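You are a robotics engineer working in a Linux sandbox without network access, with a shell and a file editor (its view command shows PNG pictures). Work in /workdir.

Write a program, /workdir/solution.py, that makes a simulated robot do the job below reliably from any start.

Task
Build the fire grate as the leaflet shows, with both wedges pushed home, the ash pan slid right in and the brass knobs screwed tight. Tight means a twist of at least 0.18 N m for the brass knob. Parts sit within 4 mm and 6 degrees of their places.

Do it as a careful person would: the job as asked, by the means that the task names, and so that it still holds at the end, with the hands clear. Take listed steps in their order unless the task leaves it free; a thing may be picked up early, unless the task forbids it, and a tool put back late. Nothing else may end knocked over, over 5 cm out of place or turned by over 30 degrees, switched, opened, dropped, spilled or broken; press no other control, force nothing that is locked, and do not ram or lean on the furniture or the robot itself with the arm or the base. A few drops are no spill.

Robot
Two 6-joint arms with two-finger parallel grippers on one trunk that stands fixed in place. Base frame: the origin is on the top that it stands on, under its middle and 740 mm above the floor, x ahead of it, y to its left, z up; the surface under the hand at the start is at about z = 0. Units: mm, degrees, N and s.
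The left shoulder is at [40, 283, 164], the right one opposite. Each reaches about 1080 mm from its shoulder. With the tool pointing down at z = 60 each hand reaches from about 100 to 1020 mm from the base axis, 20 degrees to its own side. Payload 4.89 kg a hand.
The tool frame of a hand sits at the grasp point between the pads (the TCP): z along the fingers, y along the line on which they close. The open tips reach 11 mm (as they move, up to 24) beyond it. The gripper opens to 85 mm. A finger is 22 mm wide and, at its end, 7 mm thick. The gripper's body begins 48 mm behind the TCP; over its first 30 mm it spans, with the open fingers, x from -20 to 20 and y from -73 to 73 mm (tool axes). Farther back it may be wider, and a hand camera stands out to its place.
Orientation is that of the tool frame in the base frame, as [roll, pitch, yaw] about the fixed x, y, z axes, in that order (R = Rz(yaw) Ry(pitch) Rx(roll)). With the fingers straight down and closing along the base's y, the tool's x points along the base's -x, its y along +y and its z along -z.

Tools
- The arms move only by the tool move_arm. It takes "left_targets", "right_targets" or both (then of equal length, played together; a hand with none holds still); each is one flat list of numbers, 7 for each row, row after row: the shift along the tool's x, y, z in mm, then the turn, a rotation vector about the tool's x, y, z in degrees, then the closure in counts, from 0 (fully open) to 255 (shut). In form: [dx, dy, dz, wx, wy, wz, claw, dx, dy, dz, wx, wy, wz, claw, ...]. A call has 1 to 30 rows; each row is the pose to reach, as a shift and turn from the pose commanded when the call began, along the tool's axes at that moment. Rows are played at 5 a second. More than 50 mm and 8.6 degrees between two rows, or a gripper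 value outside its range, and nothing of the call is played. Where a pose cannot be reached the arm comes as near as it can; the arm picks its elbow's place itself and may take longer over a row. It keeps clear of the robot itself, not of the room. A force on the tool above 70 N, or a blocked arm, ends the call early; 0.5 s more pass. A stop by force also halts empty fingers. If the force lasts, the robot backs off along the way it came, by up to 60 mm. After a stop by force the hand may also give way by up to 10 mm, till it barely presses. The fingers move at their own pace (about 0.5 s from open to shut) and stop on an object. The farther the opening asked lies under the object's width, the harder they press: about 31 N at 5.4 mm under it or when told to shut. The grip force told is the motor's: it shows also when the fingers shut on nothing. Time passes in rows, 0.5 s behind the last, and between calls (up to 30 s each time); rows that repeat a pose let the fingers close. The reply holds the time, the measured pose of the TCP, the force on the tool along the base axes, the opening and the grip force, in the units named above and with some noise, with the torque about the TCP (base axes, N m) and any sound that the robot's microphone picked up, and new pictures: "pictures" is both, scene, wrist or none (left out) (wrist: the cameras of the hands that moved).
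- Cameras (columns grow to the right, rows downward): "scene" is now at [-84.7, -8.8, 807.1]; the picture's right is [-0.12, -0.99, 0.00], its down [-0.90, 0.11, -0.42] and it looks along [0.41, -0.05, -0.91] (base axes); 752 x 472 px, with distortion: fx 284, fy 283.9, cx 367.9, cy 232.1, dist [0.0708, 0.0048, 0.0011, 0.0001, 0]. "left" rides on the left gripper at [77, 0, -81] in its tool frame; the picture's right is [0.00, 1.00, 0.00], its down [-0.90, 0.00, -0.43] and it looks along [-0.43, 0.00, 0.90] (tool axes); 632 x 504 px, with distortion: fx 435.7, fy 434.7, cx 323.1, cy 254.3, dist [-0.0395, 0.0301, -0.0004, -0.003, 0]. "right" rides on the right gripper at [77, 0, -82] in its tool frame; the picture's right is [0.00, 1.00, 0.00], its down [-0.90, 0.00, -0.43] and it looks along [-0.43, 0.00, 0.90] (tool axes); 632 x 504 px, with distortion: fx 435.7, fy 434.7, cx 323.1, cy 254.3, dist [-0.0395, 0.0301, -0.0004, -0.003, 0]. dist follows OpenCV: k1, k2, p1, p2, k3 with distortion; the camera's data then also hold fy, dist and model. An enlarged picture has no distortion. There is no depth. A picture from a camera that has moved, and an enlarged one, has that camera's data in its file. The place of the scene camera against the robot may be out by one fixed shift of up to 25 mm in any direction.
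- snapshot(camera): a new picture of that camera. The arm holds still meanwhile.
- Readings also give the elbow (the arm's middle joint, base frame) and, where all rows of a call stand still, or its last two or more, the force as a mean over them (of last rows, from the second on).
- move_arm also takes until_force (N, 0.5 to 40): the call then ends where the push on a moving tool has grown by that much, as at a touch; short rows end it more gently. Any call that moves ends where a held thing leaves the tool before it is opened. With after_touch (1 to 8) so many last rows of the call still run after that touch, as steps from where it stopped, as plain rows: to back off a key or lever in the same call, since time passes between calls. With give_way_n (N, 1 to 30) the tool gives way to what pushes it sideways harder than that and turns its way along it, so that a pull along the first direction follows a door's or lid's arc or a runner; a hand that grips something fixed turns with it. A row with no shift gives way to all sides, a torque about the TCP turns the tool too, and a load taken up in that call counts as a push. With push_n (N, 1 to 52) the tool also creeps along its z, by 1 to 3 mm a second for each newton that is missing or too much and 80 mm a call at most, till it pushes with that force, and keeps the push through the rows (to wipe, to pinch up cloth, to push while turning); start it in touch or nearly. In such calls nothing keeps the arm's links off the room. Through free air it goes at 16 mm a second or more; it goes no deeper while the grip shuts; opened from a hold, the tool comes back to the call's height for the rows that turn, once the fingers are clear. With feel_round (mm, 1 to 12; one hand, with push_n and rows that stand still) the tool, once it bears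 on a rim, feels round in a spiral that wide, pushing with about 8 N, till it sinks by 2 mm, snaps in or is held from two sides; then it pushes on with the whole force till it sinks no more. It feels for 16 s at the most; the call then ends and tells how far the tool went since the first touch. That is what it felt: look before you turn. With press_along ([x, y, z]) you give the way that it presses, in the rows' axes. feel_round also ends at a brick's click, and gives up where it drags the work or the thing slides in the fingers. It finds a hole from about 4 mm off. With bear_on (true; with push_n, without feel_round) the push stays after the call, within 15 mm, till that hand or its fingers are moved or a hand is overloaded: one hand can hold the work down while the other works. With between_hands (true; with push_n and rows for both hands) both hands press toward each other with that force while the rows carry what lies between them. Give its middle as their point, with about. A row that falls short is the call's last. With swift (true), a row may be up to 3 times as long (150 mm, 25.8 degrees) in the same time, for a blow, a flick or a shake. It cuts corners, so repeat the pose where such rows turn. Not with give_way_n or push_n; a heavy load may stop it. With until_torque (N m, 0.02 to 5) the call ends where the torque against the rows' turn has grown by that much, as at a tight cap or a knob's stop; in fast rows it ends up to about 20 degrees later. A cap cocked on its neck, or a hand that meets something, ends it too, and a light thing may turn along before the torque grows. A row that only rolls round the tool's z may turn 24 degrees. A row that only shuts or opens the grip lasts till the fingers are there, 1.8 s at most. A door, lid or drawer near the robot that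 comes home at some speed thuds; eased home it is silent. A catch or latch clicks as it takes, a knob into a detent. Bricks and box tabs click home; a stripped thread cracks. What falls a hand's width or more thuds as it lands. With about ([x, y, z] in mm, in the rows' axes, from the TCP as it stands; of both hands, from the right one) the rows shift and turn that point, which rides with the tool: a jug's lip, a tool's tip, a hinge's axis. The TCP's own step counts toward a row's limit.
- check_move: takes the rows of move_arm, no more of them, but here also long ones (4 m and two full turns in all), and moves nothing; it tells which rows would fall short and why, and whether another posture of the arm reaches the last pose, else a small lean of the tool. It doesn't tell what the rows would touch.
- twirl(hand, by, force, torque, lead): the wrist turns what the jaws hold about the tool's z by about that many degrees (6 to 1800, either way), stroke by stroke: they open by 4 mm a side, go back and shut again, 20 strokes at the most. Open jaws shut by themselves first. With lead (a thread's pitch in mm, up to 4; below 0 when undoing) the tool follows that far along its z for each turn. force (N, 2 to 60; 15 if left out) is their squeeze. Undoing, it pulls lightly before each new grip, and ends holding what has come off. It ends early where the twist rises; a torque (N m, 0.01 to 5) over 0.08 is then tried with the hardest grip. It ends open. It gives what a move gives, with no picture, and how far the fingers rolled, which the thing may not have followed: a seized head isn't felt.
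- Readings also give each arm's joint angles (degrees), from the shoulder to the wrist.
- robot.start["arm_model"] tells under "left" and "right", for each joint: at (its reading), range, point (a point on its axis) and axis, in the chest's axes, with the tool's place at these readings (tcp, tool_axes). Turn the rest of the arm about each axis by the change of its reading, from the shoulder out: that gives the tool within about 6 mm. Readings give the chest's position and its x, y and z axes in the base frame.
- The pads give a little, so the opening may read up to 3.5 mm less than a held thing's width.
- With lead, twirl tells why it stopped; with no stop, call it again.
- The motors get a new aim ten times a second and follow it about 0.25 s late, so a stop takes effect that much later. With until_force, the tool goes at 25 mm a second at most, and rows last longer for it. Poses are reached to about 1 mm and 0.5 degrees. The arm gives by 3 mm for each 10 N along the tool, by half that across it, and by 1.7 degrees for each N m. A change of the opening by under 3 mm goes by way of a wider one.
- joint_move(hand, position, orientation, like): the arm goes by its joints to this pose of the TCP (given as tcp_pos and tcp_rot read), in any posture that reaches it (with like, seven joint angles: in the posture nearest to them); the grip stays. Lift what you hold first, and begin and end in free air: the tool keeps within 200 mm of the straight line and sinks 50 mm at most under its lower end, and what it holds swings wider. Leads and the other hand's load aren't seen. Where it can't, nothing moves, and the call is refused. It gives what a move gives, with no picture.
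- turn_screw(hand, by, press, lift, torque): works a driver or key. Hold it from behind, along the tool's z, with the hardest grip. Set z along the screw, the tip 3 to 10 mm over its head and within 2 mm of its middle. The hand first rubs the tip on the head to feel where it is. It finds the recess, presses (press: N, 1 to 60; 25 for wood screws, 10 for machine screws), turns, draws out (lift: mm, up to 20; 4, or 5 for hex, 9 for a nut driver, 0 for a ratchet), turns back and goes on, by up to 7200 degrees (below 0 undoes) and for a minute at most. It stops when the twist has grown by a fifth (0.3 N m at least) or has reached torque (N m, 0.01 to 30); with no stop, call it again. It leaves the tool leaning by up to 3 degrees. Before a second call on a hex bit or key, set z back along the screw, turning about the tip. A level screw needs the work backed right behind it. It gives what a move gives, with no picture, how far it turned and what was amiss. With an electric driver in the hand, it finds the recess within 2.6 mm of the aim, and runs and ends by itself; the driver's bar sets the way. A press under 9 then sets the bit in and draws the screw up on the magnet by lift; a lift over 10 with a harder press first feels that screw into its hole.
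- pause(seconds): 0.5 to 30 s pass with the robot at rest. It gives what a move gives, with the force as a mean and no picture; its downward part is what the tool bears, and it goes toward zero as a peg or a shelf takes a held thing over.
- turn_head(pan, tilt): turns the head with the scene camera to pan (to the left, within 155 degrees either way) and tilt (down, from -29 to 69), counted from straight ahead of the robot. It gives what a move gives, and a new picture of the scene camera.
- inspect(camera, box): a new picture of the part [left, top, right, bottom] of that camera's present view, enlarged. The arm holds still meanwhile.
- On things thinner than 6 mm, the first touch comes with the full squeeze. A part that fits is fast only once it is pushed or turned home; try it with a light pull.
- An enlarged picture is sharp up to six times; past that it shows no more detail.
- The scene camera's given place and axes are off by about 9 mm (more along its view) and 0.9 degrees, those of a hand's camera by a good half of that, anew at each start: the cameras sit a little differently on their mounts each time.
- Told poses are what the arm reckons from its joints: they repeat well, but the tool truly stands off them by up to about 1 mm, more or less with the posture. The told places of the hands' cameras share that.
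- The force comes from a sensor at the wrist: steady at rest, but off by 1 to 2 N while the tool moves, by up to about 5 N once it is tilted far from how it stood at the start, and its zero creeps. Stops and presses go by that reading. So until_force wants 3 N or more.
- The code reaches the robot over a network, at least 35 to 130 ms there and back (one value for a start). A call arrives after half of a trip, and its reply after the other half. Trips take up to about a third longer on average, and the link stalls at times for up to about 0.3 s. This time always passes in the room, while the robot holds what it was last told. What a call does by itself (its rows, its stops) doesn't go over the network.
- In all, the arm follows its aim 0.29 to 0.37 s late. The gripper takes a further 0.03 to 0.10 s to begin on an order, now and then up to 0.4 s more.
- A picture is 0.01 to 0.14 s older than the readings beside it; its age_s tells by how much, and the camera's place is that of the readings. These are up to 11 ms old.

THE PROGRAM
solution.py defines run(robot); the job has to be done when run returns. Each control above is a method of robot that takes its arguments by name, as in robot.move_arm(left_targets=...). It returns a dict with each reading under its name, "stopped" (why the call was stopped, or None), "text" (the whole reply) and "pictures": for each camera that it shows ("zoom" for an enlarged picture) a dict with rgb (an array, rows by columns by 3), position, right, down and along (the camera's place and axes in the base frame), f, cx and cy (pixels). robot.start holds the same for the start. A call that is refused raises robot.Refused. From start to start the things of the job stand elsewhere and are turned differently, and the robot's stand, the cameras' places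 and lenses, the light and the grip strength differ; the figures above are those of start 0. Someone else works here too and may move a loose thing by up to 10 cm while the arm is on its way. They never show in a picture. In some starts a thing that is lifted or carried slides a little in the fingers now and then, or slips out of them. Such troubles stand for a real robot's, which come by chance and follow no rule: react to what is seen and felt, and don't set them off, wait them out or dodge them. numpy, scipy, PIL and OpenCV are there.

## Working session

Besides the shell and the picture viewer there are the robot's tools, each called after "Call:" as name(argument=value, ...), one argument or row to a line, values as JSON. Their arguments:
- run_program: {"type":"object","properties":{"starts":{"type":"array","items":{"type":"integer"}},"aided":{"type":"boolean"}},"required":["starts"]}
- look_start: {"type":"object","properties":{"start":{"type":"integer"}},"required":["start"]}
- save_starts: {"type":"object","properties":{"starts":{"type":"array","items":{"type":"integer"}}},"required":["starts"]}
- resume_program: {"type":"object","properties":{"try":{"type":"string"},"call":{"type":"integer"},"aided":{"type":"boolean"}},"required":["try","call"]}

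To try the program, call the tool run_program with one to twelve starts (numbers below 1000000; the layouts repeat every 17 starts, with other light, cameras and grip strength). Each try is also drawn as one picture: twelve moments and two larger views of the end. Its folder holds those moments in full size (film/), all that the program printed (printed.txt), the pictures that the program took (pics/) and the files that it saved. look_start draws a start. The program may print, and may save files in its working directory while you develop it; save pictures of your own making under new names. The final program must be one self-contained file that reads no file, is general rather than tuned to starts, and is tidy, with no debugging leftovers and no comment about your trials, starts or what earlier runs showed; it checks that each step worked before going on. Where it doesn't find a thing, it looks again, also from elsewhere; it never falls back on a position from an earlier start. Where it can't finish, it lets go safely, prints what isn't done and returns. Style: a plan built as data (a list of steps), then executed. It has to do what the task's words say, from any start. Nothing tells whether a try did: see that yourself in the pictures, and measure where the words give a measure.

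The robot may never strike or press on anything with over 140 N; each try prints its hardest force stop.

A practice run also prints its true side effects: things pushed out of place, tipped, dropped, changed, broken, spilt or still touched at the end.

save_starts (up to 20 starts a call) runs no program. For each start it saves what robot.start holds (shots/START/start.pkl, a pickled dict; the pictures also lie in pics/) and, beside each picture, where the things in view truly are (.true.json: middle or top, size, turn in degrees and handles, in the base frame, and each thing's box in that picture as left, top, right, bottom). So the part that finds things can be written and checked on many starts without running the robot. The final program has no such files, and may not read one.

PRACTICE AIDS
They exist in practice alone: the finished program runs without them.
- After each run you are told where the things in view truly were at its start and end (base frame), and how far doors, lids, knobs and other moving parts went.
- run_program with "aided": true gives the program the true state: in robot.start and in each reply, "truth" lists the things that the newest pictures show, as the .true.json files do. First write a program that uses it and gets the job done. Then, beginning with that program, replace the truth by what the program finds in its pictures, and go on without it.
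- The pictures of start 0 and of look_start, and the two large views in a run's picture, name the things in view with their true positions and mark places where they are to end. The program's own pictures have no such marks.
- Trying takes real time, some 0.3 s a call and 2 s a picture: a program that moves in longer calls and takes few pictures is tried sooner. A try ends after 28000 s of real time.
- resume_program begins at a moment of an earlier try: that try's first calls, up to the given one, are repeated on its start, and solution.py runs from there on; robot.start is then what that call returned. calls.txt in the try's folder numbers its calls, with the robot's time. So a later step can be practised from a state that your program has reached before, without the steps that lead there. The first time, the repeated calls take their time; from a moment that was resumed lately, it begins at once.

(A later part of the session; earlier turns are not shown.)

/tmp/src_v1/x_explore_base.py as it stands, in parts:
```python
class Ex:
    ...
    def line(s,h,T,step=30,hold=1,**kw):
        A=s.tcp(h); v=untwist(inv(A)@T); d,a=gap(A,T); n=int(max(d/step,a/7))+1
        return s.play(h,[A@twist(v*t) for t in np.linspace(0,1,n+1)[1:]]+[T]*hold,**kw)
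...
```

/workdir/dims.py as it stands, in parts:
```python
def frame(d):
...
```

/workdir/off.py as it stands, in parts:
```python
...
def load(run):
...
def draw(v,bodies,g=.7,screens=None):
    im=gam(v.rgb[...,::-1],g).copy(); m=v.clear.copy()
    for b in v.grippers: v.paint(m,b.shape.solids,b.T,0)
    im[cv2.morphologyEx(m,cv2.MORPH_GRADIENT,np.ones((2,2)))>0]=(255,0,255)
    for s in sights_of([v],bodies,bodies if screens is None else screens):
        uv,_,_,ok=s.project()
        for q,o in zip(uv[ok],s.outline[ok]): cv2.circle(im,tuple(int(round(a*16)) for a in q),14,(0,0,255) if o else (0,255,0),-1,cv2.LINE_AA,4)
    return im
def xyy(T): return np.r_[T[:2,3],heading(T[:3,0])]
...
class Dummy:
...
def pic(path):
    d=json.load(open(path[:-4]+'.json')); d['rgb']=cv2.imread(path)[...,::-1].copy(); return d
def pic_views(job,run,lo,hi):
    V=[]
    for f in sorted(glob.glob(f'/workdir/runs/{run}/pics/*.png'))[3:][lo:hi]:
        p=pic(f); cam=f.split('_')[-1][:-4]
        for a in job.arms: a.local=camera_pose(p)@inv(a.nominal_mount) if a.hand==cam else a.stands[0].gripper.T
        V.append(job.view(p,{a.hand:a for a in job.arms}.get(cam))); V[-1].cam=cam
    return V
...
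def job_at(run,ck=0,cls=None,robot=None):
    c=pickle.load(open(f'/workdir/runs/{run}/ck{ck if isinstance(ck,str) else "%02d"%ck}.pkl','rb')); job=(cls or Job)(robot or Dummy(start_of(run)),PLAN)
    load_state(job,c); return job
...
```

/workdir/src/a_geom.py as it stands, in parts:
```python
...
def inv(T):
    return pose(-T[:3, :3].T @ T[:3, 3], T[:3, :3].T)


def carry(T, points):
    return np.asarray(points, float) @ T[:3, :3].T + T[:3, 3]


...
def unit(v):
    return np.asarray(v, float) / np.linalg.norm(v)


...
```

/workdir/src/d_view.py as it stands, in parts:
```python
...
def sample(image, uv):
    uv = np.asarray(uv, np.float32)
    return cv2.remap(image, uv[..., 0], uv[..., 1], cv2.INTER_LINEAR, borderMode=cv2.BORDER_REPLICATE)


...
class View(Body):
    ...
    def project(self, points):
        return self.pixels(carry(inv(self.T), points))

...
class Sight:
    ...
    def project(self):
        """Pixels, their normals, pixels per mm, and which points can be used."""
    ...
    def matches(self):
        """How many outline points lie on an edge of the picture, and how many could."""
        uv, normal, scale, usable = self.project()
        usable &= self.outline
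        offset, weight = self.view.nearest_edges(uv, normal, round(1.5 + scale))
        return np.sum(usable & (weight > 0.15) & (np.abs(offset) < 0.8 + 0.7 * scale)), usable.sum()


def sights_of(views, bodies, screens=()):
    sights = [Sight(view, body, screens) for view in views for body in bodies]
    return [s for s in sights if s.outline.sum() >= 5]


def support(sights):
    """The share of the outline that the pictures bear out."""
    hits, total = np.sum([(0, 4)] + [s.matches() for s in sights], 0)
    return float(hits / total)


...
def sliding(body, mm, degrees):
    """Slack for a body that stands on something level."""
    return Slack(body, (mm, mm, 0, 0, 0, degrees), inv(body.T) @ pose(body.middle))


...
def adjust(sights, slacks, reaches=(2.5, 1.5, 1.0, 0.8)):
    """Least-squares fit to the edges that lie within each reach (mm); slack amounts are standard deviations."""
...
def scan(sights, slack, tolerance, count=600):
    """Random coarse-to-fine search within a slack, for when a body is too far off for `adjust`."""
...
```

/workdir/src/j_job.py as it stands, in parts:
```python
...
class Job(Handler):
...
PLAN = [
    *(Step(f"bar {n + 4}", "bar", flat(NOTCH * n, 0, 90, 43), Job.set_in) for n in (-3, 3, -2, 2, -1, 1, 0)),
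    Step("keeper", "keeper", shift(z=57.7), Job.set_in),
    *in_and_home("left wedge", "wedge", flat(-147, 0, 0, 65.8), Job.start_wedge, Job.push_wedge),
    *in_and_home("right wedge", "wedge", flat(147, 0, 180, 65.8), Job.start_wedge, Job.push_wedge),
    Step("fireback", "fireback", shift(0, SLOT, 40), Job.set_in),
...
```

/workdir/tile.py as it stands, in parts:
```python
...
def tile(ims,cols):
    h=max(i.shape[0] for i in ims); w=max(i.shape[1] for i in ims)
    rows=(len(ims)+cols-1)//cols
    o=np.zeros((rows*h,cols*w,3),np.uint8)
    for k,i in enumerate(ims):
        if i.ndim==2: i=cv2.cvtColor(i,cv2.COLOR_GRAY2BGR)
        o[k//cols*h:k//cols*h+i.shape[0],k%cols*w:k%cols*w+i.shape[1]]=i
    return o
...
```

View /workdir/runs/024_start82/pics/000_scene.png

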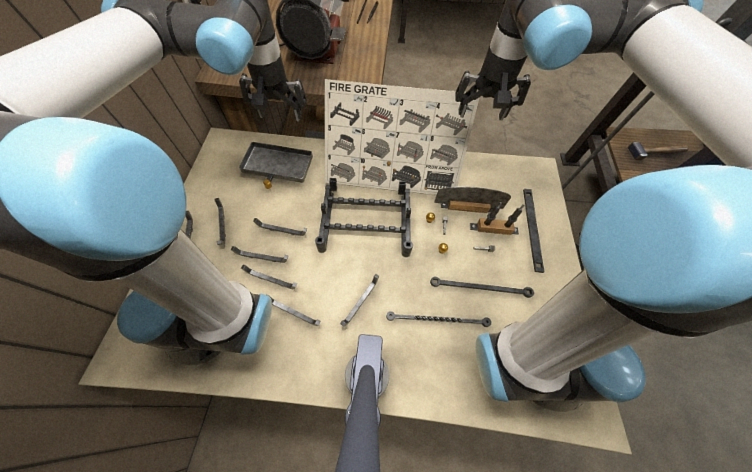

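```bash
cd /workdir; cat src/f_rig.py; ls shots
```

```text
# ---------------------------------------------------------------------------
# The robot: readings, clearance, paths and pictures
# ---------------------------------------------------------------------------

ROOMY = 30.0
ROW_MM, ROW_DEGREES, CALL_ROWS = 45.0, 7.8, 22
LINK_MARGIN, THING_MARGIN, BASE_MARGIN, OWN_ARM_MARGIN, OTHER_ARM_MARGIN = 8.0, 16.0, 22.0, 32.0, 28.0


class Trouble(Exception):
    """Something went otherwise than planned."""


def camera_pose(picture):
    u, _, v = np.linalg.svd(np.c_[picture["right"], picture["down"], picture["along"]])
    return pose(picture["position"], u @ v)


def between(A, B, share):
    return A @ twist(share * untwist(inv(A) @ B))


def raised(T, mm):
    return shift(z=mm) @ T


def ball_gap(a, b):
    return (cdist(a[:, :3], b[:, :3]) - a[:, 3:] - b[:, 3]).min()


class Posture:
    """An arm with its tool at T; `load` is a kind of thing and its pose in the tool's axes."""

    def __init__(self, arm, T, opening, load=None):
        self.q = arm.kinematics.joints(T)
        self.gripper = gripper(T, opening)
        self.bodies = [self.gripper] + ([Body(load[0], T @ load[1])] if load else [])
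        self.balls = np.full((1, 4), -1e4) if self.q is None else arm.kinematics.balls(self.q, T)

    @cached_property
    def dots(self):
        """The gripper, and then any load, as balls of no size."""
        return [np.pad(carry(body.T, body.shape.cloud[thinned(len(body.shape.cloud), 200)]), ((0, 0), (0, 1)))
                for body in self.bodies]

    @cached_property
    def whole(self):
        """All that the other arm has to keep off, as balls; it may come nearer to a load than to the hand."""
        balls = self.balls + np.outer(BALL_LINKS == 0, (0, 0, 0, BASE_MARGIN))
        return np.vstack([balls, self.dots[0], *(dots - (0, 0, 0, 12) for dots in self.dots[1:])])


class Arm(Body):
    def __init__(self, hand, start):
        super().__init__("arm", np.eye(4))
        root = np.add(start["chest position"], start["arm_model"][hand]["point"][0])
        self.hand, self.side, self.kinematics = hand, np.sign(root[1]), Kinematics(hand, root)
        self.read(start)
        self.aim, self.jaws, self.held, self.other = self.T, OPEN, None, None
        self.nominal_mount = inv(self.T) @ camera_pose(start["pictures"][hand])
        self.mount = Body("mount", self.nominal_mount)

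    def read(self, reply):
        position, angles, self.force, self.opening = (
            np.array(reply[f"{self.hand}_{key}"], float) for key in ("tcp_pos", "tcp_rot", "contact_force", "opening"))
        self.local = pose(position, Rotation.from_euler("xyz", angles, degrees=True).as_matrix())

    def posture(self, T=None):
        """The arm with its present grip, where it is or at T."""
        load = self.held and (self.held.kind, self.held.local)
        return Posture(self, self.T if T is None else T, max(self.opening, self.jaws), load)

    @cached_property
    def stands(self):
        """Postures to wait in, the best first; the later ones swing the shoulder out of the way."""
        places = ((2, 460, 410), (-25, 460, 410), (2, 330, 640), (30, 330, 640), (60, 330, 560), (-40, 260, 720),
                  (-75, 380, 500), (-110, 380, 500), (100, 260, 720))
        return [Posture(self, self.kinematics.from_polar((*place, 0, 90, 0)), OPEN) for place in places]

    @property
    def base(self):
        return self.stands[0].whole[:FIXED_BALLS]


class Rig:
    def __init__(self, robot):
        self.robot = robot
        self.arms = [Arm(hand, robot.start) for hand in HANDS]
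        self.arms[0].other, self.arms[1].other = self.arms[::-1]
        self.head = Body("mount", camera_pose(robot.start["pictures"]["scene"]))
        self.overview = self.view(robot.start["pictures"]["scene"], None)
        self.bodies = [Body("mast", np.eye(4))]
        self.wall = math.inf

    def call(self, name, **arguments):
        try:
            reply = getattr(self.robot, name)(**arguments)
        except self.robot.Refused as refusal:
            raise Trouble(f"{name} was refused: {refusal}") from refusal
        for arm in self.arms:
            if f"{arm.hand}_tcp_pos" in reply:
                arm.read(reply)
        return reply

    # Clearance

    def clearance(self, posture, other, ignore=(), limit=ROOMY):
        """The room in mm around a posture, less the margins; `other` holds the balls of the other arm."""
        if posture.q is None:
            return -ROOMY
        balls, dots, whole = posture.balls, np.vstack(posture.dots), posture.whole
        moving, inner = balls[BALL_LINKS > 0], balls[BALL_LINKS < 3]
        room = min(limit, 5 * (np.minimum(posture.q - JOINT_LOW, JOINT_HIGH - posture.q).min() - 2),
                   self.wall - (whole[FIXED_BALLS:, 1] + whole[FIXED_BALLS:, 3].clip(0)).max() - LINK_MARGIN,
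                   (moving[:, 2] - moving[:, 3]).min() - LINK_MARGIN,
                   ball_gap(dots, balls[BALL_LINKS < 6]) - LINK_MARGIN,
                   ball_gap(dots, inner[FIXED_BALLS:]) - OWN_ARM_MARGIN,
                   ball_gap(np.r_[posture.dots[0], balls[BALL_LINKS > 4]], inner) - OWN_ARM_MARGIN,
                   ball_gap(whole, other) - OTHER_ARM_MARGIN)
        for body in self.bodies:
            if room > 0 and body not in ignore and body.on not in self.arms:
                room = min(separation(mine, body, room) for mine in posture.bodies)
                near = moving[np.linalg.norm(moving[:, :3] - body.middle, axis=1) < body.shape.radius + 110]
                if len(near):
                    local = carry(inv(body.T), near[:, :3])
                    distance = np.maximum(body.shape.distance(local), np.linalg.norm(
                        (np.abs(local - body.shape.middle) - body.shape.half).clip(0), axis=1))
                    room = min(room, (distance - near[:, 3]).min() - THING_MARGIN)
        return room

    def withdrawn(self, arm, most):
        """The tool's pose once it is drawn back along the fingers as far as the arm has room."""
        other, loose = arm.other.posture().balls, [body for body in self.bodies if body.kind not in SCREENS]
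        poses = [arm.aim @ shift(z=-back) for back in range(0, most + 1, 5)]
        least = min(0.0, self.clearance(arm.posture(poses[0]), other, loose)) - 5
        return list(takewhile(lambda T: self.clearance(arm.posture(T), other, loose) > least, poses))[-1]

    # Paths

    def headroom(self, posture, other):
        """The room around a posture on a path, which keeps the gripper and its load off the table too."""
        return min(self.clearance(posture, other), *(body.lowest for body in posture.bodies))

    def leg_is_clear(self, arm, other, a, b, margin):
        distance, angle = gap(arm.kinematics.from_polar(a), arm.kinematics.from_polar(b))
        length, done = max(distance + 3 * angle, 4 * np.abs(b - a)[[0, 3, 4, 5]].max(), 1.0), 0.0
        while True:
            room = self.headroom(arm.posture(arm.kinematics.from_polar(a + (b - a) * done / length)), other)
            if room < margin or done == length:
                return room >= margin
            done = min(length, done + max(room, 5.0))

    def route(self, arm, goal, other):
        """A clear path to the goal past a posture of the other arm, or None."""
        first, last = (min(12.0, self.headroom(arm.posture(T), other.whole) - 1.0) for T in (arm.aim, goal))
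        if last <= -1:
            return None
        a, b = arm.kinematics.polar(arm.aim), arm.kinematics.polar(goal)
        up, rng = np.eye(6)[2], np.random.default_rng(0)
        hub = np.array([25, 430, 380, 0, 90, (a[5] + b[5]) / 2])
        level = [[a + up * max(0, height - a[2]), b + up * max(0, height - b[2])]
                 for height in (min(a[2], b[2]), *(max(a[2], b[2]) + np.arange(0, 200, 30)))]
        roundabout = [[end + rng.uniform(0, 1, 6) * rng.integers(0, 2, 6) * (hub - end)
                       + rng.normal(size=6) * (8, 50, 40, 0, 0, 25) * n / 100 for end in (a, b)] for n in range(150)]
        for margin, ways in ((22.0, level), (max(2.0, min(first, last)), level + roundabout)):
            for p, q in ways:
                legs = (a, p, first), (p, q, margin), (q, b, last)
                if all(self.leg_is_clear(arm, other.whole, *leg) for leg in legs[::2] + legs[1:2]):
                    return [arm.kinematics.from_polar(c) for leg in legs for c in np.linspace(*leg[:2], 25)]
        return None

    def stands_clear_of(self, arm, postures):
        """The arm's waiting postures that leave room for these postures of the other one."""
        for stand in arm.stands:
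            if (all(ball_gap(p.whole, stand.whole) > OTHER_ARM_MARGIN + 1 for p in postures)
                    and self.clearance(stand, arm.other.base) > 5):
                yield stand

    def travel(self, arm, goal, later=()):
        """Goes through free air to the goal. The other arm first makes way for that and for the later postures."""
        for _ in range(3):
            for stand in self.stands_clear_of(arm.other, [arm.posture(goal), *later]):
                path = self.route(arm, goal, stand)
                if path and self.reach(arm.other, stand.gripper.T):
                    return self.follow(arm, path)
            here, home = (arm.kinematics.polar(T) for T in (arm.aim, arm.stands[0].gripper.T))
            homeward = [(home - here) * share * (1, 1, rise, 1, 1, 0) for share in (0.6, 0.3, 1) for rise in (1, 0.3)]
            outward = [(0, out, up, 0, 0, 0) for up in (50, 20, 0) for out in (50, 25)]
            if not any(self.reach(arm, arm.kinematics.from_polar(here + step)) for step in homeward + outward):
                break
        raise Trouble(f"there is no clear way for the {arm.hand} arm")

    def reach(self, arm, goal):
        """Goes to the goal if the way is clear while the other arm stays. True if it is there."""
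        if sum(gap(arm.T, goal)) < 4:
            return True
        path = self.route(arm, goal, arm.other.posture())
        if path:
            self.follow(arm, path)
        return path is not None

    def park(self, arm):
        if not self.reach(arm, arm.stands[0].gripper.T):
            self.travel(arm, arm.stands[0].gripper.T)

    def follow(self, arm, path, pace=1.0):
        """Plays a path that starts and ends gently, and checks that the arm got there."""
        path = [arm.aim, *path]
        effort = np.cumsum([0] + [max(np.divide(gap(A, B), (ROW_MM, ROW_DEGREES))) + 1e-9
                                  for A, B in zip(path, path[1:])])
        speeds = [1.0]
        while sum(speeds) * pace < effort[-1] or len(speeds) < 2:
            speeds = [min(1.0, 0.4 * (i + 1), 0.3 * (len(speeds) - i + 1)) for i in range(len(speeds) + 1)]
        marks = np.interp(np.cumsum(speeds[:-1]) / sum(speeds) * effort[-1], effort, np.arange(len(path)))
        rows = [between(path[int(m)], path[int(m) + 1], m % 1) for m in marks] + [path[-1]] * 2
        for chunk in np.array_split(rows, math.ceil(len(rows) / CALL_ROWS)):
            stopped = self.play(arm, chunk)["stopped"]
            distance, angle = gap(arm.T, chunk[-1])
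            if stopped or distance > 8 or angle > 3:
                raise Trouble(f"the {arm.hand} arm ended {distance:.0f} mm short ({stopped or 'no stop was told'})")

    def play(self, arm, poses, **options):
        rows = [float(v) for T in poses for v in (*untwist(inv(arm.aim) @ T), round(255 * (1 - arm.jaws / OPEN)))]
        far = gap(arm.aim, poses[-1])[0] > 120
        reply = self.call("move_arm", **{f"{arm.hand}_targets": rows}, **options)
        unsure = far or reply["stopped"] or "push_n" in options or gap(arm.T, poses[-1])[0] > 3
        arm.aim = arm.T if unsure else between(poses[-1], arm.T, 0.4)
        return reply

    def touch(self, arm, goal, force, step=3.0):
        """Moves straight toward the goal until the push grows by the force. True if it did."""
        distance, angle = gap(arm.aim, goal)
        count = int(np.clip(max(distance / step, angle / 5), 1, 28)) + 1
        poses = [between(arm.aim, goal, (i + 1) / count) for i in range(count)]
        return bool(self.play(arm, poses, until_force=force)["stopped"])

    def set_jaws(self, arm, opening):
        arm.jaws = min(opening, OPEN)
        self.play(arm, [arm.aim] * 2)

    # Pictures

    def view(self, picture, arm):
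        tool = np.eye(4)
        if arm:
            tool = pose(arm.T[:3, 3], (camera_pose(picture) @ inv(arm.nominal_mount))[:3, :3])
        postures = [each.posture() for each in self.arms]
        return View(picture, tool, arm.mount if arm else self.head, np.vstack([p.balls for p in postures]),
                    [p.gripper for p in postures])

    def snap(self, arm):
        return self.view(self.call("snapshot", camera=arm.hand)["pictures"][arm.hand], arm)

    def zoom(self, point, width, arm=None):
        """An enlarged picture, from the head or a hand, that is about `width` mm wide at the point."""
        camera, T = (arm.hand, arm.T @ arm.mount.T) if arm else ("scene", self.head.T)
        lens = self.robot.start["pictures"][camera]
        size, local = np.array(lens["rgb"].shape[1::-1]), carry(inv(T), point)
        half = size / 2 * np.clip(width * lens["f"] / np.linalg.norm(local) / size[0], 1 / 6, 1)
        centre = np.clip(lens["f"] * local[:2] / local[2] + (lens["cx"], lens["cy"]), half, size - half)
        frame = [int(v) for v in (*(centre - half), *(centre + half))]
        return self.view(self.call("inspect", camera=camera, box=frame)["pictures"]["zoom"], arm)

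    def aim_camera(self, arm, point, bearings, dip, distance, postures=()):
        """Points a hand's camera at a point along about one of the bearings, clear of the other arm's postures."""
        present = arm.other.posture()
        other = np.vstack([p.whole for p in (present, *postures)])
        screens = [body for body in self.bodies if body.kind in SCREENS]
        choices = sorted(product(range(-90, 91, 15), (0, -15, 15, -30), (1, 0.8, 1.25), bearings),
                         key=lambda c: abs(c[0]) + 2 * abs(c[1]) + 100 * abs(c[2] - 1))
        for swerve, lean, scale, bearing in choices:
            camera = (pose(point) @ turn(Z, bearing + swerve + 90) @ turn(X, 90 + max(20, dip + lean))
                      @ shift(z=-distance * scale))
            goal = camera @ inv(arm.nominal_mount)
            posture = arm.posture(goal)
            ray = np.pad(np.linspace(point, camera[:3, 3], 20)[2:-2], ((0, 0), (0, 1)))
            if (ball_gap(ray, np.r_[posture.balls, present.balls]) > 10 and self.clearance(posture, other) > 15
                    and all(body.shape.nearest(carry(inv(body.T), ray[:, :3]), 10) >= 10 for body in screens)
                    and self.reach(arm, goal)):
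                return True
        return False

    def look_at(self, arm, point, bearing, dip=65, distance=400):
        """A picture of a point from about the given direction, or None if the hand has no such view."""
        return self.snap(arm) if self.aim_camera(arm, point, [bearing], dip, distance) else None
0
1
10
11
12
13
14
15
16
2
3
4
5
6
7
8
9
```

```bash
cd /workdir; cat > t71.py <<'E'
from off import *
def fake_start(run):
    s=int(run.split('start')[1]); st=dict(pickle.load(open(f'/workdir/shots/{s%17}/start.pkl','rb')))
    if os.path.exists(f'runs/{run}/start.pkl'): return pickle.load(open(f'runs/{run}/start.pkl','rb'))
    if os.path.exists(f'shots/{s}/start.pkl'): return pickle.load(open(f'shots/{s}/start.pkl','rb'))
    st['pictures']={c:pic(f'runs/{run}/pics/000_{c}.png') for c in ('scene','left','right')}
    return st
if __name__=='__main__':
    run=sys.argv[1]
    job=Job(Dummy(fake_start(run)),PLAN)
    for body in (job.leaflet, job.table):
        scan(sights_of([job.overview], [body], job.bodies), sliding(body, 200, 8), 9, 25000)
        job.bodies += [body] * (body is job.leaflet)
        print(body.kind,xyy(body.T),support(sights_of([job.overview],[body],job.bodies)))
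    V=pic_views(job,run,0,14); print([v.cam for v in V])
    ims=[draw(job.overview,[job.leaflet,job.table])]
    H=[job.overview]+V[-4:]
    for body in (job.leaflet, job.table):
        scan(sights_of(H, [body], job.bodies), sliding(body, 60, 3), 5, 2000)
        adjust(sights_of(H, [body], job.bodies), [sliding(body, 10, 2)], (6, 4, 3, 2))
        print(body.kind,xyy(body.T),support(sights_of(H,[body],job.bodies)),[s.matches() for s in sights_of(H,[body],job.bodies)])
    ims+=[draw(v,[job.leaflet,job.table]) for v in H[:3]]
    cv2.imwrite('v/a.png',tile(ims,2))
E
python3 t71.py 024_start82; cat tile.py; cat shots/14/pics/000_scene.true.json | python3 -c "import json,sys; [print(t) for t in json.load(sys.stdin) if 'leaf' in str(t) or 'table' in str(t) or 'frame' in str(t)]"
```

```text
leaflet [360.1 154.9   8. ] 0.3310810810810811
table [310.5  45.2   0.8] 0.5338345864661654
['zoom', 'left', 'left', 'left', 'left', 'right', 'right', 'right', 'right', 'zoom', 'zoom', 'zoom', 'zoom', 'zoom']
leaflet [351.1 163.2   4.5] 0.4391891891891892 [(np.int64(62), np.int64(144)), (np.int64(36), np.int64(63)), (np.int64(46), np.int64(144)), (np.int64(22), np.int64(33)), (np.int64(29), np.int64(56))]
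table [309.6  88.6   0.8] 0.5346938775510204 [(np.int64(74), np.int64(130)), (np.int64(16), np.int64(45)), (np.int64(1), np.int64(23)), (np.int64(20), np.int64(22)), (np.int64(20), np.int64(21))]
import cv2,numpy as np,sys
def tile(ims,cols):
    h=max(i.shape[0] for i in ims); w=max(i.shape[1] for i in ims)
    rows=(len(ims)+cols-1)//cols
    o=np.zeros((rows*h,cols*w,3),np.uint8)
    for k,i in enumerate(ims):
        if i.ndim==2: i=cv2.cvtColor(i,cv2.COLOR_GRAY2BGR)
        o[k//cols*h:k//cols*h+i.shape[0],k%cols*w:k%cols*w+i.shape[1]]=i
    return o
def gam(im,g): return (255*(im/255.)**g).astype(np.uint8)
if __name__=='__main__':
    out,cols,scale,g=sys.argv[1],int(sys.argv[2]),float(sys.argv[3]),float(sys.argv[4])
    ims=[]
    for f in sys.argv[5:]:
        im=gam(cv2.resize(cv2.imread(f),None,fx=scale,fy=scale,interpolation=cv2.INTER_AREA if scale<1 else cv2.INTER_CUBIC),g)
        cv2.putText(im,f.split('/')[-1][:-4],(4,16),0,0.5,(0,255,255),1)
        ims.append(im)
    cv2.imwrite(out,tile(ims,cols))
```

View /workdir/v/a.png

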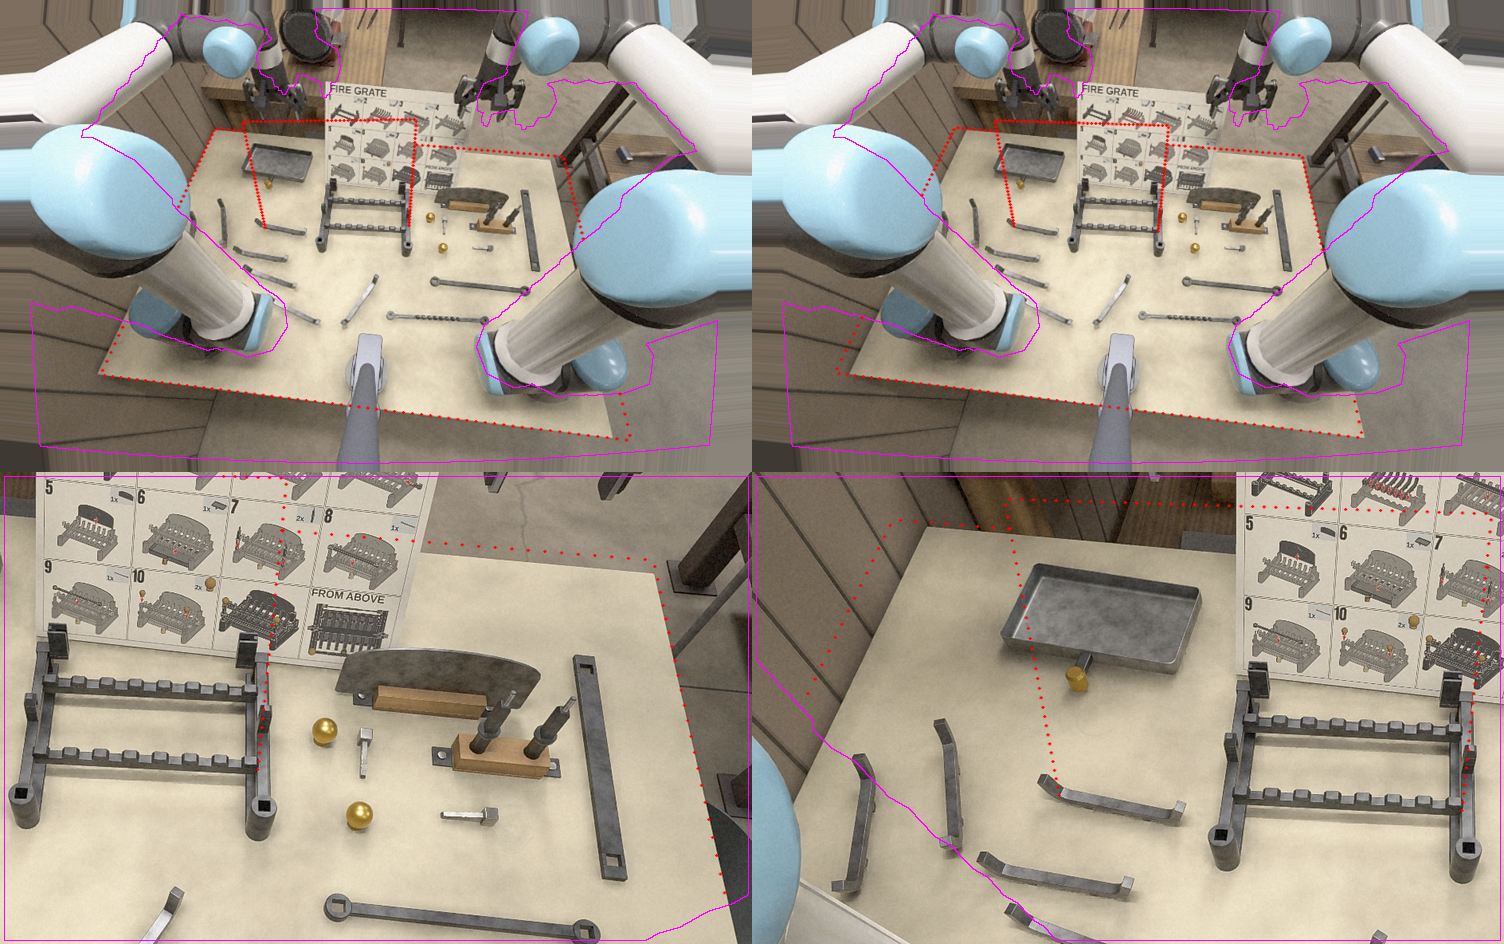

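```bash
cd /workdir; head -c 1500 shots/14/pics/000_scene.true.json; ls shots/14 shots/14/pics; cat layouts.txt | head -40
```

```text
{"time_s": 0.0, "things": [{"name": "grate frame", "centre": [418.0, 50.0, 44.0], "size": [271.0, 211.0, 87.0], "yaw": -87.0, "tilt": 0, "foot_top_z": [0.0, 87.0], "box": [339, 168, 441, 256]}, {"name": "grate bar", "centre": [303.0, 547.0, 20.0], "size": [159.0, 12.0, 41.0], "yaw": -166.0, "tilt": 0, "foot_top_z": [0.0, 41.0], "box": [202, 190, 220, 240]}, {"name": "grate bar", "centre": [359.0, 469.0, 20.0], "size": [159.0, 12.0, 41.0], "yaw": 21.0, "tilt": 0, "foot_top_z": [0.0, 41.0], "box": [241, 180, 251, 227]}, {"name": "grate bar", "centre": [271.0, 326.0, 20.0], "size": [159.0, 12.0, 41.0], "yaw": 86.0, "tilt": 0, "foot_top_z": [0.0, 41.0], "box": [254, 229, 311, 250]}, {"name": "grate bar", "centre": [364.0, 292.0, 20.0], "size": [159.0, 12.0, 41.0], "yaw": 84.0, "tilt": 0, "foot_top_z": [0.0, 41.0], "box": [278, 203, 332, 225]}, {"name": "grate bar", "centre": [208.0, 283.0, 20.0], "size": [159.0, 12.0, 41.0], "yaw": -104.0, "tilt": 0, "foot_top_z": [0.0, 41.0], "box": [264, 249, 319, 278]}, {"name": "grate bar", "centre": [127.0, 203.0, 20.0], "size": [159.0, 12.0, 41.0], "yaw": 71.0, "tilt": 0, "foot_top_z": [0.0, 41.0], "box": [284, 280, 340, 317]}, {"name": "grate bar", "centre": [173.0, 36.0, 20.0], "size": [159.0, 12.0, 41.0], "yaw": 152.0, "tilt": 0, "foot_top_z": [0.0, 41.0], "box": [358, 270, 403, 320]}, {"name": "flat keeper", "centre": [459.0, -447.0, 4.0], "size": [284.0, 23.0, 8.0], "yaw": 179.0, "tilt": 0, "foot_top_z": [0.0, 8.0], "box": [563, 194, 5shots/14:
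pics
start.pkl

shots/14/pics:
000_left.json
000_left.png
000_left.true.json
000_right.json
000_right.png
000_right.true.json
000_scene.json
000_scene.png
000_scene.true.json
017_start0
019_start18
019_start19
015_start3
019_start21
019_start22
017_start6
019_start7
019_start25
019_start9
019_start27
019_start11
019_start29
017_start13
015_start14
019_start15
019_start16
```

```bash
cd /workdir; python3 - <<'E'
import json
for s in range(17):
    d=json.load(open(f'shots/{s}/pics/000_scene.true.json'))
    if s==0: print(sorted(set(t['name'] for t in d['things'])))
    print(s,[(t['name'],t.get('centre') or t.get('top'),t['size'],t['yaw']) for t in d['things'] if any(k in t['name'] for k in('leaf','table','frame','sheet','instr'))])
E
cat > t72.py <<'E'
from off import *
for f in sorted(glob.glob('runs/02[0-3]*/ck00.pkl')):
    run=f.split('/')[1]
    try: j=job_at(run,0)
    except Exception as e: print(run,e); continue
    print(run,int(run.split('start')[1])%17,xyy(j.table.T),xyy(inv(j.table.T)@j.leaflet.T),xyy(j.leaflet.T),xyy(inv(j.table.T)@j.frame.T), j.robot.start['left_tcp_pos'],j.robot.start['right_tcp_pos'])
E
python3 t72.py
```

```text
['arched fireback', 'bright wedge', 'flat keeper', 'front post', 'grate bar', 'grate frame', 'plain rail', 'twisted rail']
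0 [('grate frame', [371.0, 14.0, 44.0], [271.0, 211.0, 87.0], 89.0)]
1 [('grate frame', [354.0, 19.0, 44.0], [271.0, 211.0, 87.0], -101.0)]
2 [('grate frame', [395.0, 59.0, 44.0], [271.0, 211.0, 87.0], -89.0)]
3 [('grate frame', [409.0, -27.0, 44.0], [271.0, 211.0, 87.0], -87.0)]
4 [('grate frame', [323.0, -69.0, 44.0], [271.0, 211.0, 87.0], 9.0)]
5 [('grate frame', [364.0, 57.0, 44.0], [271.0, 211.0, 87.0], -89.0)]
6 [('grate frame', [300.0, 67.0, 44.0], [271.0, 211.0, 87.0], -3.0)]
7 [('grate frame', [407.0, -47.0, 44.0], [271.0, 211.0, 87.0], -96.0)]
8 [('grate frame', [380.0, 52.0, 44.0], [271.0, 211.0, 87.0], -84.0)]
9 [('grate frame', [378.0, 42.0, 44.0], [271.0, 211.0, 87.0], -90.0)]
10 [('grate frame', [400.0, 72.0, 44.0], [271.0, 211.0, 87.0], -91.0)]
11 [('grate frame', [370.0, -49.0, 44.0], [271.0, 211.0, 87.0], -90.0)]
12 [('grate frame', [367.0, 32.0, 44.0], [271.0, 211.0, 87.0], -89.0)]
13 [('grate frame', [334.0, 83.0, 44.0], [271.0, 211.0, 87.0], 89.0)]
14 [('grate frame', [418.0, 50.0, 44.0], [271.0, 211.0, 87.0], -87.0)]
15 [('grate frame', [406.0, 46.0, 44.0], [271.0, 211.0, 87.0], -87.0)]
16 [('grate frame', [399.0, 68.0, 44.0], [271.0, 211.0, 87.0], -93.0)]
020_start34 0 [332.   -9.6   0.1] [221.8 -44.8   0.1] [553.9 -54.    0.2] [34.3 24.  88.6] [523.1, 202.9, 368.8] [548.2, -304.5, 326.2]
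020_start35 1 [300.  -10.6   0.1] [204.2 -44.1  -0. ] [504.3 -54.2   0.1] [  59.7   28.8 -100.6] [561.4, 220.4, 289.3] [509.3, -235.5, 271.6]
020_start36 2 [348.1  39.9   0.1] [205.  -45.6   0.2] [553.2  -5.4   0.3] [ 52.1  18.4 -89.2] [565.2, 327.6, 302.0] [653.4, -282.7, 271.9]
020_start37 3 [330.5 -60.4  -0.1] [225.5 -64.7   0.5] [ 555.9 -125.7    0.4] [ 83.6  33.3 -87.2] [543.1, 142.6, 365.9] [641.9, -392.8, 339.0]
020_start38 4 [331.9 -59.7   0. ] [224.6 -57.4  -0.3] [ 556.5 -117.    -0.3] [-8.8 -3.8  8.6] [641.6, 86.9, 262.2] [653.5, -282.1, 272.3]
020_start40 6 [279.8  89.6   0. ] [224.  -34.   -0.4] [503.8  55.7  -0.4] [ 20.5 -18.   -3.5] [498.8, 500.2, 359.5] [653.3, -282.3, 272.1]
020_start41 7 [330.9 -60.5   0. ] [222.9 -44.6  -0.2] [ 553.8 -105.    -0.1] [ 81.7  12.2 -96.1] [542.3, 144.5, 327.0] [653.6, -282.3, 271.7]
020_start43 9 [348.8  41.1   0.1] [204.7 -13.5   1.1] [553.5  28.    1.3] [ 34.6   1.2 -90.2] [516.6, 324.8, 317.1] [657.5, -243.8, 279.2]
020_start45 11 [331.1 -61.3   0. ] [222.9 -43.3   0.1] [ 554.  -104.6    0.1] [ 44.3  11.7 -89.9] [554.6, 84.6, 331.6] [463.1, -419.6, 346.8]
020_start47 13 [347.6  41.4   0. ] [216.  -53.1  -0.1] [563.7 -11.5  -0.1] [-19.9  41.6  89.2] [467.9, 309.0, 349.9] [551.9, -102.1, 331.0]
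020_start48 14 [348.8  40.7   0. ] [207.6 -51.4  -1.2] [556.4 -10.7  -1.2] [ 74.    9.7 -86.8] [514.7, 223.3, 274.7] [575.6, -273.2, 317.6]
020_start50 16 [330.3  40.    0.1] [225.1 -43.7  -0.8] [555.5  -3.3  -0.7] [ 73.2  27.9 -93.2] [566.2, 280.0, 276.6] [563.8, -224.1, 323.8]
021_start51 0 [331.  -10.2   0. ] [222.8 -44.9   0.1] [553.8 -55.    0.1] [34.9 23.9 88.6] [609.6, 216.1, 331.6] [501.3, -251.5, 337.9]
021_start52 1 [298.5  -8.9  -0. ] [204.8 -45.1  -0. ] [503.3 -54.   -0.1] [  60.4   27.2 -100.6] [524.9, 197.7, 321.6] [577.8, -232.8, 306.3]
021_start55 4 [331.2 -61.9  -0. ] [346.4 -44.   -0.3] [ 677.6 -106.    -0.3] [-8.3 -2.3  8.6] [463.3, 105.7, 370.3] [653.7, -282.1, 272.5]
021_start56 5 [298.9  40.6  -0. ] [210.5 -62.4   0.5] [509.5 -21.9   0.5] [ 70.8  16.6 -88.8] [665.4, 291.1, 290.6] [653.6, -282.1, 290.4]
021_start57 6 [281.   90.    0.1] [223.4 -34.   -0.4] [504.5  56.5  -0.3] [ 19.9 -18.3  -3.5] [469.5, 522.2, 316.0] [653.5, -282.3, 272.3]
021_start59 8 [330.7  39.8   0.1] [228.7 -62.2   0.9] [559.5 -21.9   1. ] [ 54.4  13.1 -84.6] [597.3, 357.1, 294.8] [526.5, -193.6, 314.5]
021_start61 10 [331.1  40.5   0.2] [222.8 -64.7   1.6] [554.1 -23.7   1.7] [ 74.2  31.4 -90.8] [510.3, 233.0, 337.4] [565.0, -267.9, 305.0]
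021_start63 12 [349.1  41.6  -0. ] [198.3 -49.4   1.7] [547.4  -7.9   1.7] [ 23.2  -8.8 -89.3] [605.4, 299.8, 306.3] [494.7, -264.5, 327.0]
021_start64 13 [349.   39.7  -0. ] [216.5 -52.9   0.1] [565.5 -13.3   0.1] [-20.4  42.6  89.2] [609.6, 350.6, 269.2] [545.3, -134.4, 322.6]
021_start66 15 [330.6  39.7   0.1] [226.2 -62.4  -0.6] [556.9 -22.4  -0.5] [ 80.9   6.5 -87.4] [577.7, 244.5, 338.5] [462.1, -108.9, 366.9]
022_start68 0 [330.9  -9.7   0.1] [222.9 -45.1   0. ] [553.9 -54.4   0.1] [35.2 23.9 88.5] [533.8, 171.7, 350.2] [550.8, -266.8, 270.8]
022_start69 1 [298.9 -10.2   0.1] [204.8 -44.3   0.1] [503.8 -54.2   0.2] [  60.4   28.4 -100.6] [646.7, 246.8, 284.8] [499.8, -255.2, 316.1]
022_start70 2 [331.   40.6   0.1] [222.8 -45.5   0.1] [553.8  -4.7   0.2] [ 69.7  18.5 -89.3] [580.4, 284.5, 305.6] [653.3, -282.0, 272.0]
022_start71 3 [330.6 -60.9   0. ] [226.  -64.    0.7] [ 556.6 -124.8    0.7] [ 83.6  33.9 -87.1] [539.5, 153.6, 261.6] [564.4, -377.6, 341.3]
022_start72 4 [330.6 -60.6   0.1] [344.8 -57.2  -0.6] [ 675.5 -117.3   -0.5] [-7.9 -2.9  8.5] [547.2, 124.0, 264.1] [653.3, -281.6, 272.0]
022_start73 5 [298.3  41.2  -0.1] [210.6 -62.6   0.7] [508.8 -21.6   0.6] [ 71.   16.2 -88.7] [505.0, 244.3, 274.0] [513.1, -281.7, 274.2]
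022_start74 6 [280.5  90.1   0.1] [223.7 -34.2  -0.5] [504.3  56.3  -0.4] [ 20.4 -18.3  -3.5] [463.0, 390.6, 358.2] [653.7, -282.7, 272.3]
022_start75 7 [330.2 -60.8   0. ] [223.3 -44.3   0.1] [ 553.6 -104.9    0.1] [ 81.8  12.8 -96.1] [572.2, 163.9, 319.7] [653.3, -281.9, 271.8]
022_start76 8 [348.2  38.8  -0. ] [210.7 -61.7   0.9] [558.9 -22.9   0.9] [ 36.6  13.3 -84.5] [518.3, 214.9, 301.1] [593.9, -223.3, 323.6]
022_start93 8 [349.8  39.5   0. ] [209.5 -61.8   0.9] [559.3 -22.2   0.9] [ 36.   12.9 -84.5] [617.0, 315.0, 362.0] [546.7, -128.5, 312.5]
023_start69 1 [298.9 -10.2   0.1] [204.8 -44.3   0.1] [503.8 -54.2   0.2] [  60.4   28.4 -100.6] [646.7, 246.8, 284.8] [499.8, -255.2, 316.1]
```

Call:
save_starts(
  starts=[1000,1001,1002,1003,1004,1005,1006,1007,1008,1009,1010,1011,1012,1013,1014,1015,1016,77,82,85],
)

```text
shots/1000: start.pkl, pics/000_scene.true.json, pics/000_right.true.json, pics/000_left.true.json
shots/1001: start.pkl, pics/000_scene.true.json, pics/000_right.true.json, pics/000_left.true.json
shots/1002: start.pkl, pics/000_scene.true.json, pics/000_right.true.json, pics/000_left.true.json
shots/1003: start.pkl, pics/000_scene.true.json, pics/000_right.true.json, pics/000_left.true.json
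shots/1004: start.pkl, pics/000_scene.true.json, pics/000_right.true.json, pics/000_left.true.json
shots/1005: start.pkl, pics/000_scene.true.json, pics/000_right.true.json, pics/000_left.true.json
shots/1006: start.pkl, pics/000_scene.true.json, pics/000_right.true.json, pics/000_left.true.json
shots/1007: start.pkl, pics/000_scene.true.json, pics/000_right.true.json, pics/000_left.true.json
shots/1008: start.pkl, pics/000_scene.true.json, pics/000_right.true.json, pics/000_left.true.json
shots/1009: start.pkl, pics/000_scene.true.json, pics/000_right.true.json, pics/000_left.true.json
shots/1010: start.pkl, pics/000_scene.true.json, pics/000_right.true.json, pics/000_left.true.json
shots/1011: start.pkl, pics/000_scene.true.json, pics/000_right.true.json, pics/000_left.true.json
shots/1012: start.pkl, pics/000_scene.true.json, pics/000_right.true.json, pics/000_left.true.json
shots/1013: start.pkl, pics/000_scene.true.json, pics/000_right.true.json, pics/000_left.true.json
shots/1014: start.pkl, pics/000_scene.true.json, pics/000_right.true.json, pics/000_left.true.json
shots/1015: start.pkl, pics/000_scene.true.json, pics/000_right.true.json, pics/000_left.true.json
shots/1016: start.pkl, pics/000_scene.true.json, pics/000_right.true.json, pics/000_left.true.json
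shots/77: start.pkl, pics/000_scene.true.json, pics/000_right.true.json, pics/000_left.true.json
shots/82: start.pkl, pics/000_scene.true.json, pics/000_right.true.json, pics/000_left.true.json
shots/85: start.pkl, pics/000_scene.true.json, pics/000_right.true.json, pics/000_left.true.json
```

```bash
cd /workdir; cat > t73.py <<'E'
from off import *
ims=[]
for run in ('022_start68','022_start71','021_start63','020_start43'):
    j=job_at(run,0); V=pic_views(j,run,0,22)
    a=np.array([-2,0,0.]); up=unit((150,0,265)); n=np.linalg.norm((150,265))
    u,w=np.meshgrid(np.arange(220,-220,-0.5),np.arange(320,-10,-0.5))
    P=a+u[...,None]*Y+w[...,None]*up
    best=None
    acc=np.zeros(P.shape); wt=np.zeros(P.shape[:2])
    for v in V:
        if v.cam!='zoom': continue
        uv=v.project(carry(j.leaflet.T,P)); ok=(uv[...,0]>0)&(uv[...,0]<v.size[0])&(uv[...,1]>0)&(uv[...,1]<v.size[1])
        acc+=sample(v.rgb,uv)*ok[...,None]; wt+=ok
    v=j.overview; v.mount=j.head
    acc+=sample(v.rgb,v.project(carry(j.leaflet.T,P)))*.01; wt+=.01
    im=(acc/wt[...,None]).astype(np.uint8)[...,::-1].copy()
    for y in range(-200,201,50): cv2.putText(im,str(y),(int((220-y)*2)-10,655),0,.4,(0,0,255)); cv2.line(im,(int((220-y)*2),635),(int((220-y)*2),645),(0,0,255))
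    for z in range(0,301,50): cv2.putText(im,str(z),(0,int((320-z)*2)-2),0,.4,(0,0,255)); cv2.line(im,(0,int((320-z)*2)),(20,int((320-z)*2)),(0,0,255))
    ims.append(im)
    g=im.mean(2)
    for ax,coord in ((0,u[0]),(1,w[:,0])):
        r=np.median(cv2.GaussianBlur(g,(0,0),5)-g,axis=ax)
        pk=[i for i in range(3,len(r)-3) if r[i]==r[i-3:i+4].max() and r[i]>6]
        print(run,ax,[(coord[i],round(r[i])) for i in pk])
cv2.imwrite('v/a.png',tile(ims,2))
E
python3 t73.py | sed 's/np.float64//g'
```

```text
022_start68 0 [((201.0), 13), ((101.0), 23), ((-1.0), 12), ((-102.0), 13), ((-203.0), 14)]
022_start68 1 [((305.5), 9), ((271.5), 6), ((184.0), 17), ((95.0), 19), ((7.0), 24), ((-1.0), 44)]
022_start71 0 [((212.0), 10), ((201.0), 14), ((100.0), 21), ((-0.5), 16), ((-102.0), 13), ((-203.0), 10)]
022_start71 1 [((306.0), 10), ((184.0), 19), ((96.0), 16), ((7.5), 18), ((-0.5), 44)]
021_start63 0 [((212.0), 8), ((201.5), 18), ((101.0), 21), ((-0.5), 17), ((-101.5), 15), ((-203.0), 18)]
021_start63 1 [((306.0), 11), ((271.5), 9), ((183.5), 17), ((95.5), 16), ((7.5), 21), ((-1.0), 40)]
020_start43 0 [((211.5), 10), ((201.0), 13), ((100.5), 21), ((-1.0), 18), ((-102.0), 19), ((-203.0), 22), ((-213.5), 7)]
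020_start43 1 [((306.5), 13), ((184.5), 18), ((96.0), 17), ((7.5), 22), ((-0.5), 42)]
```

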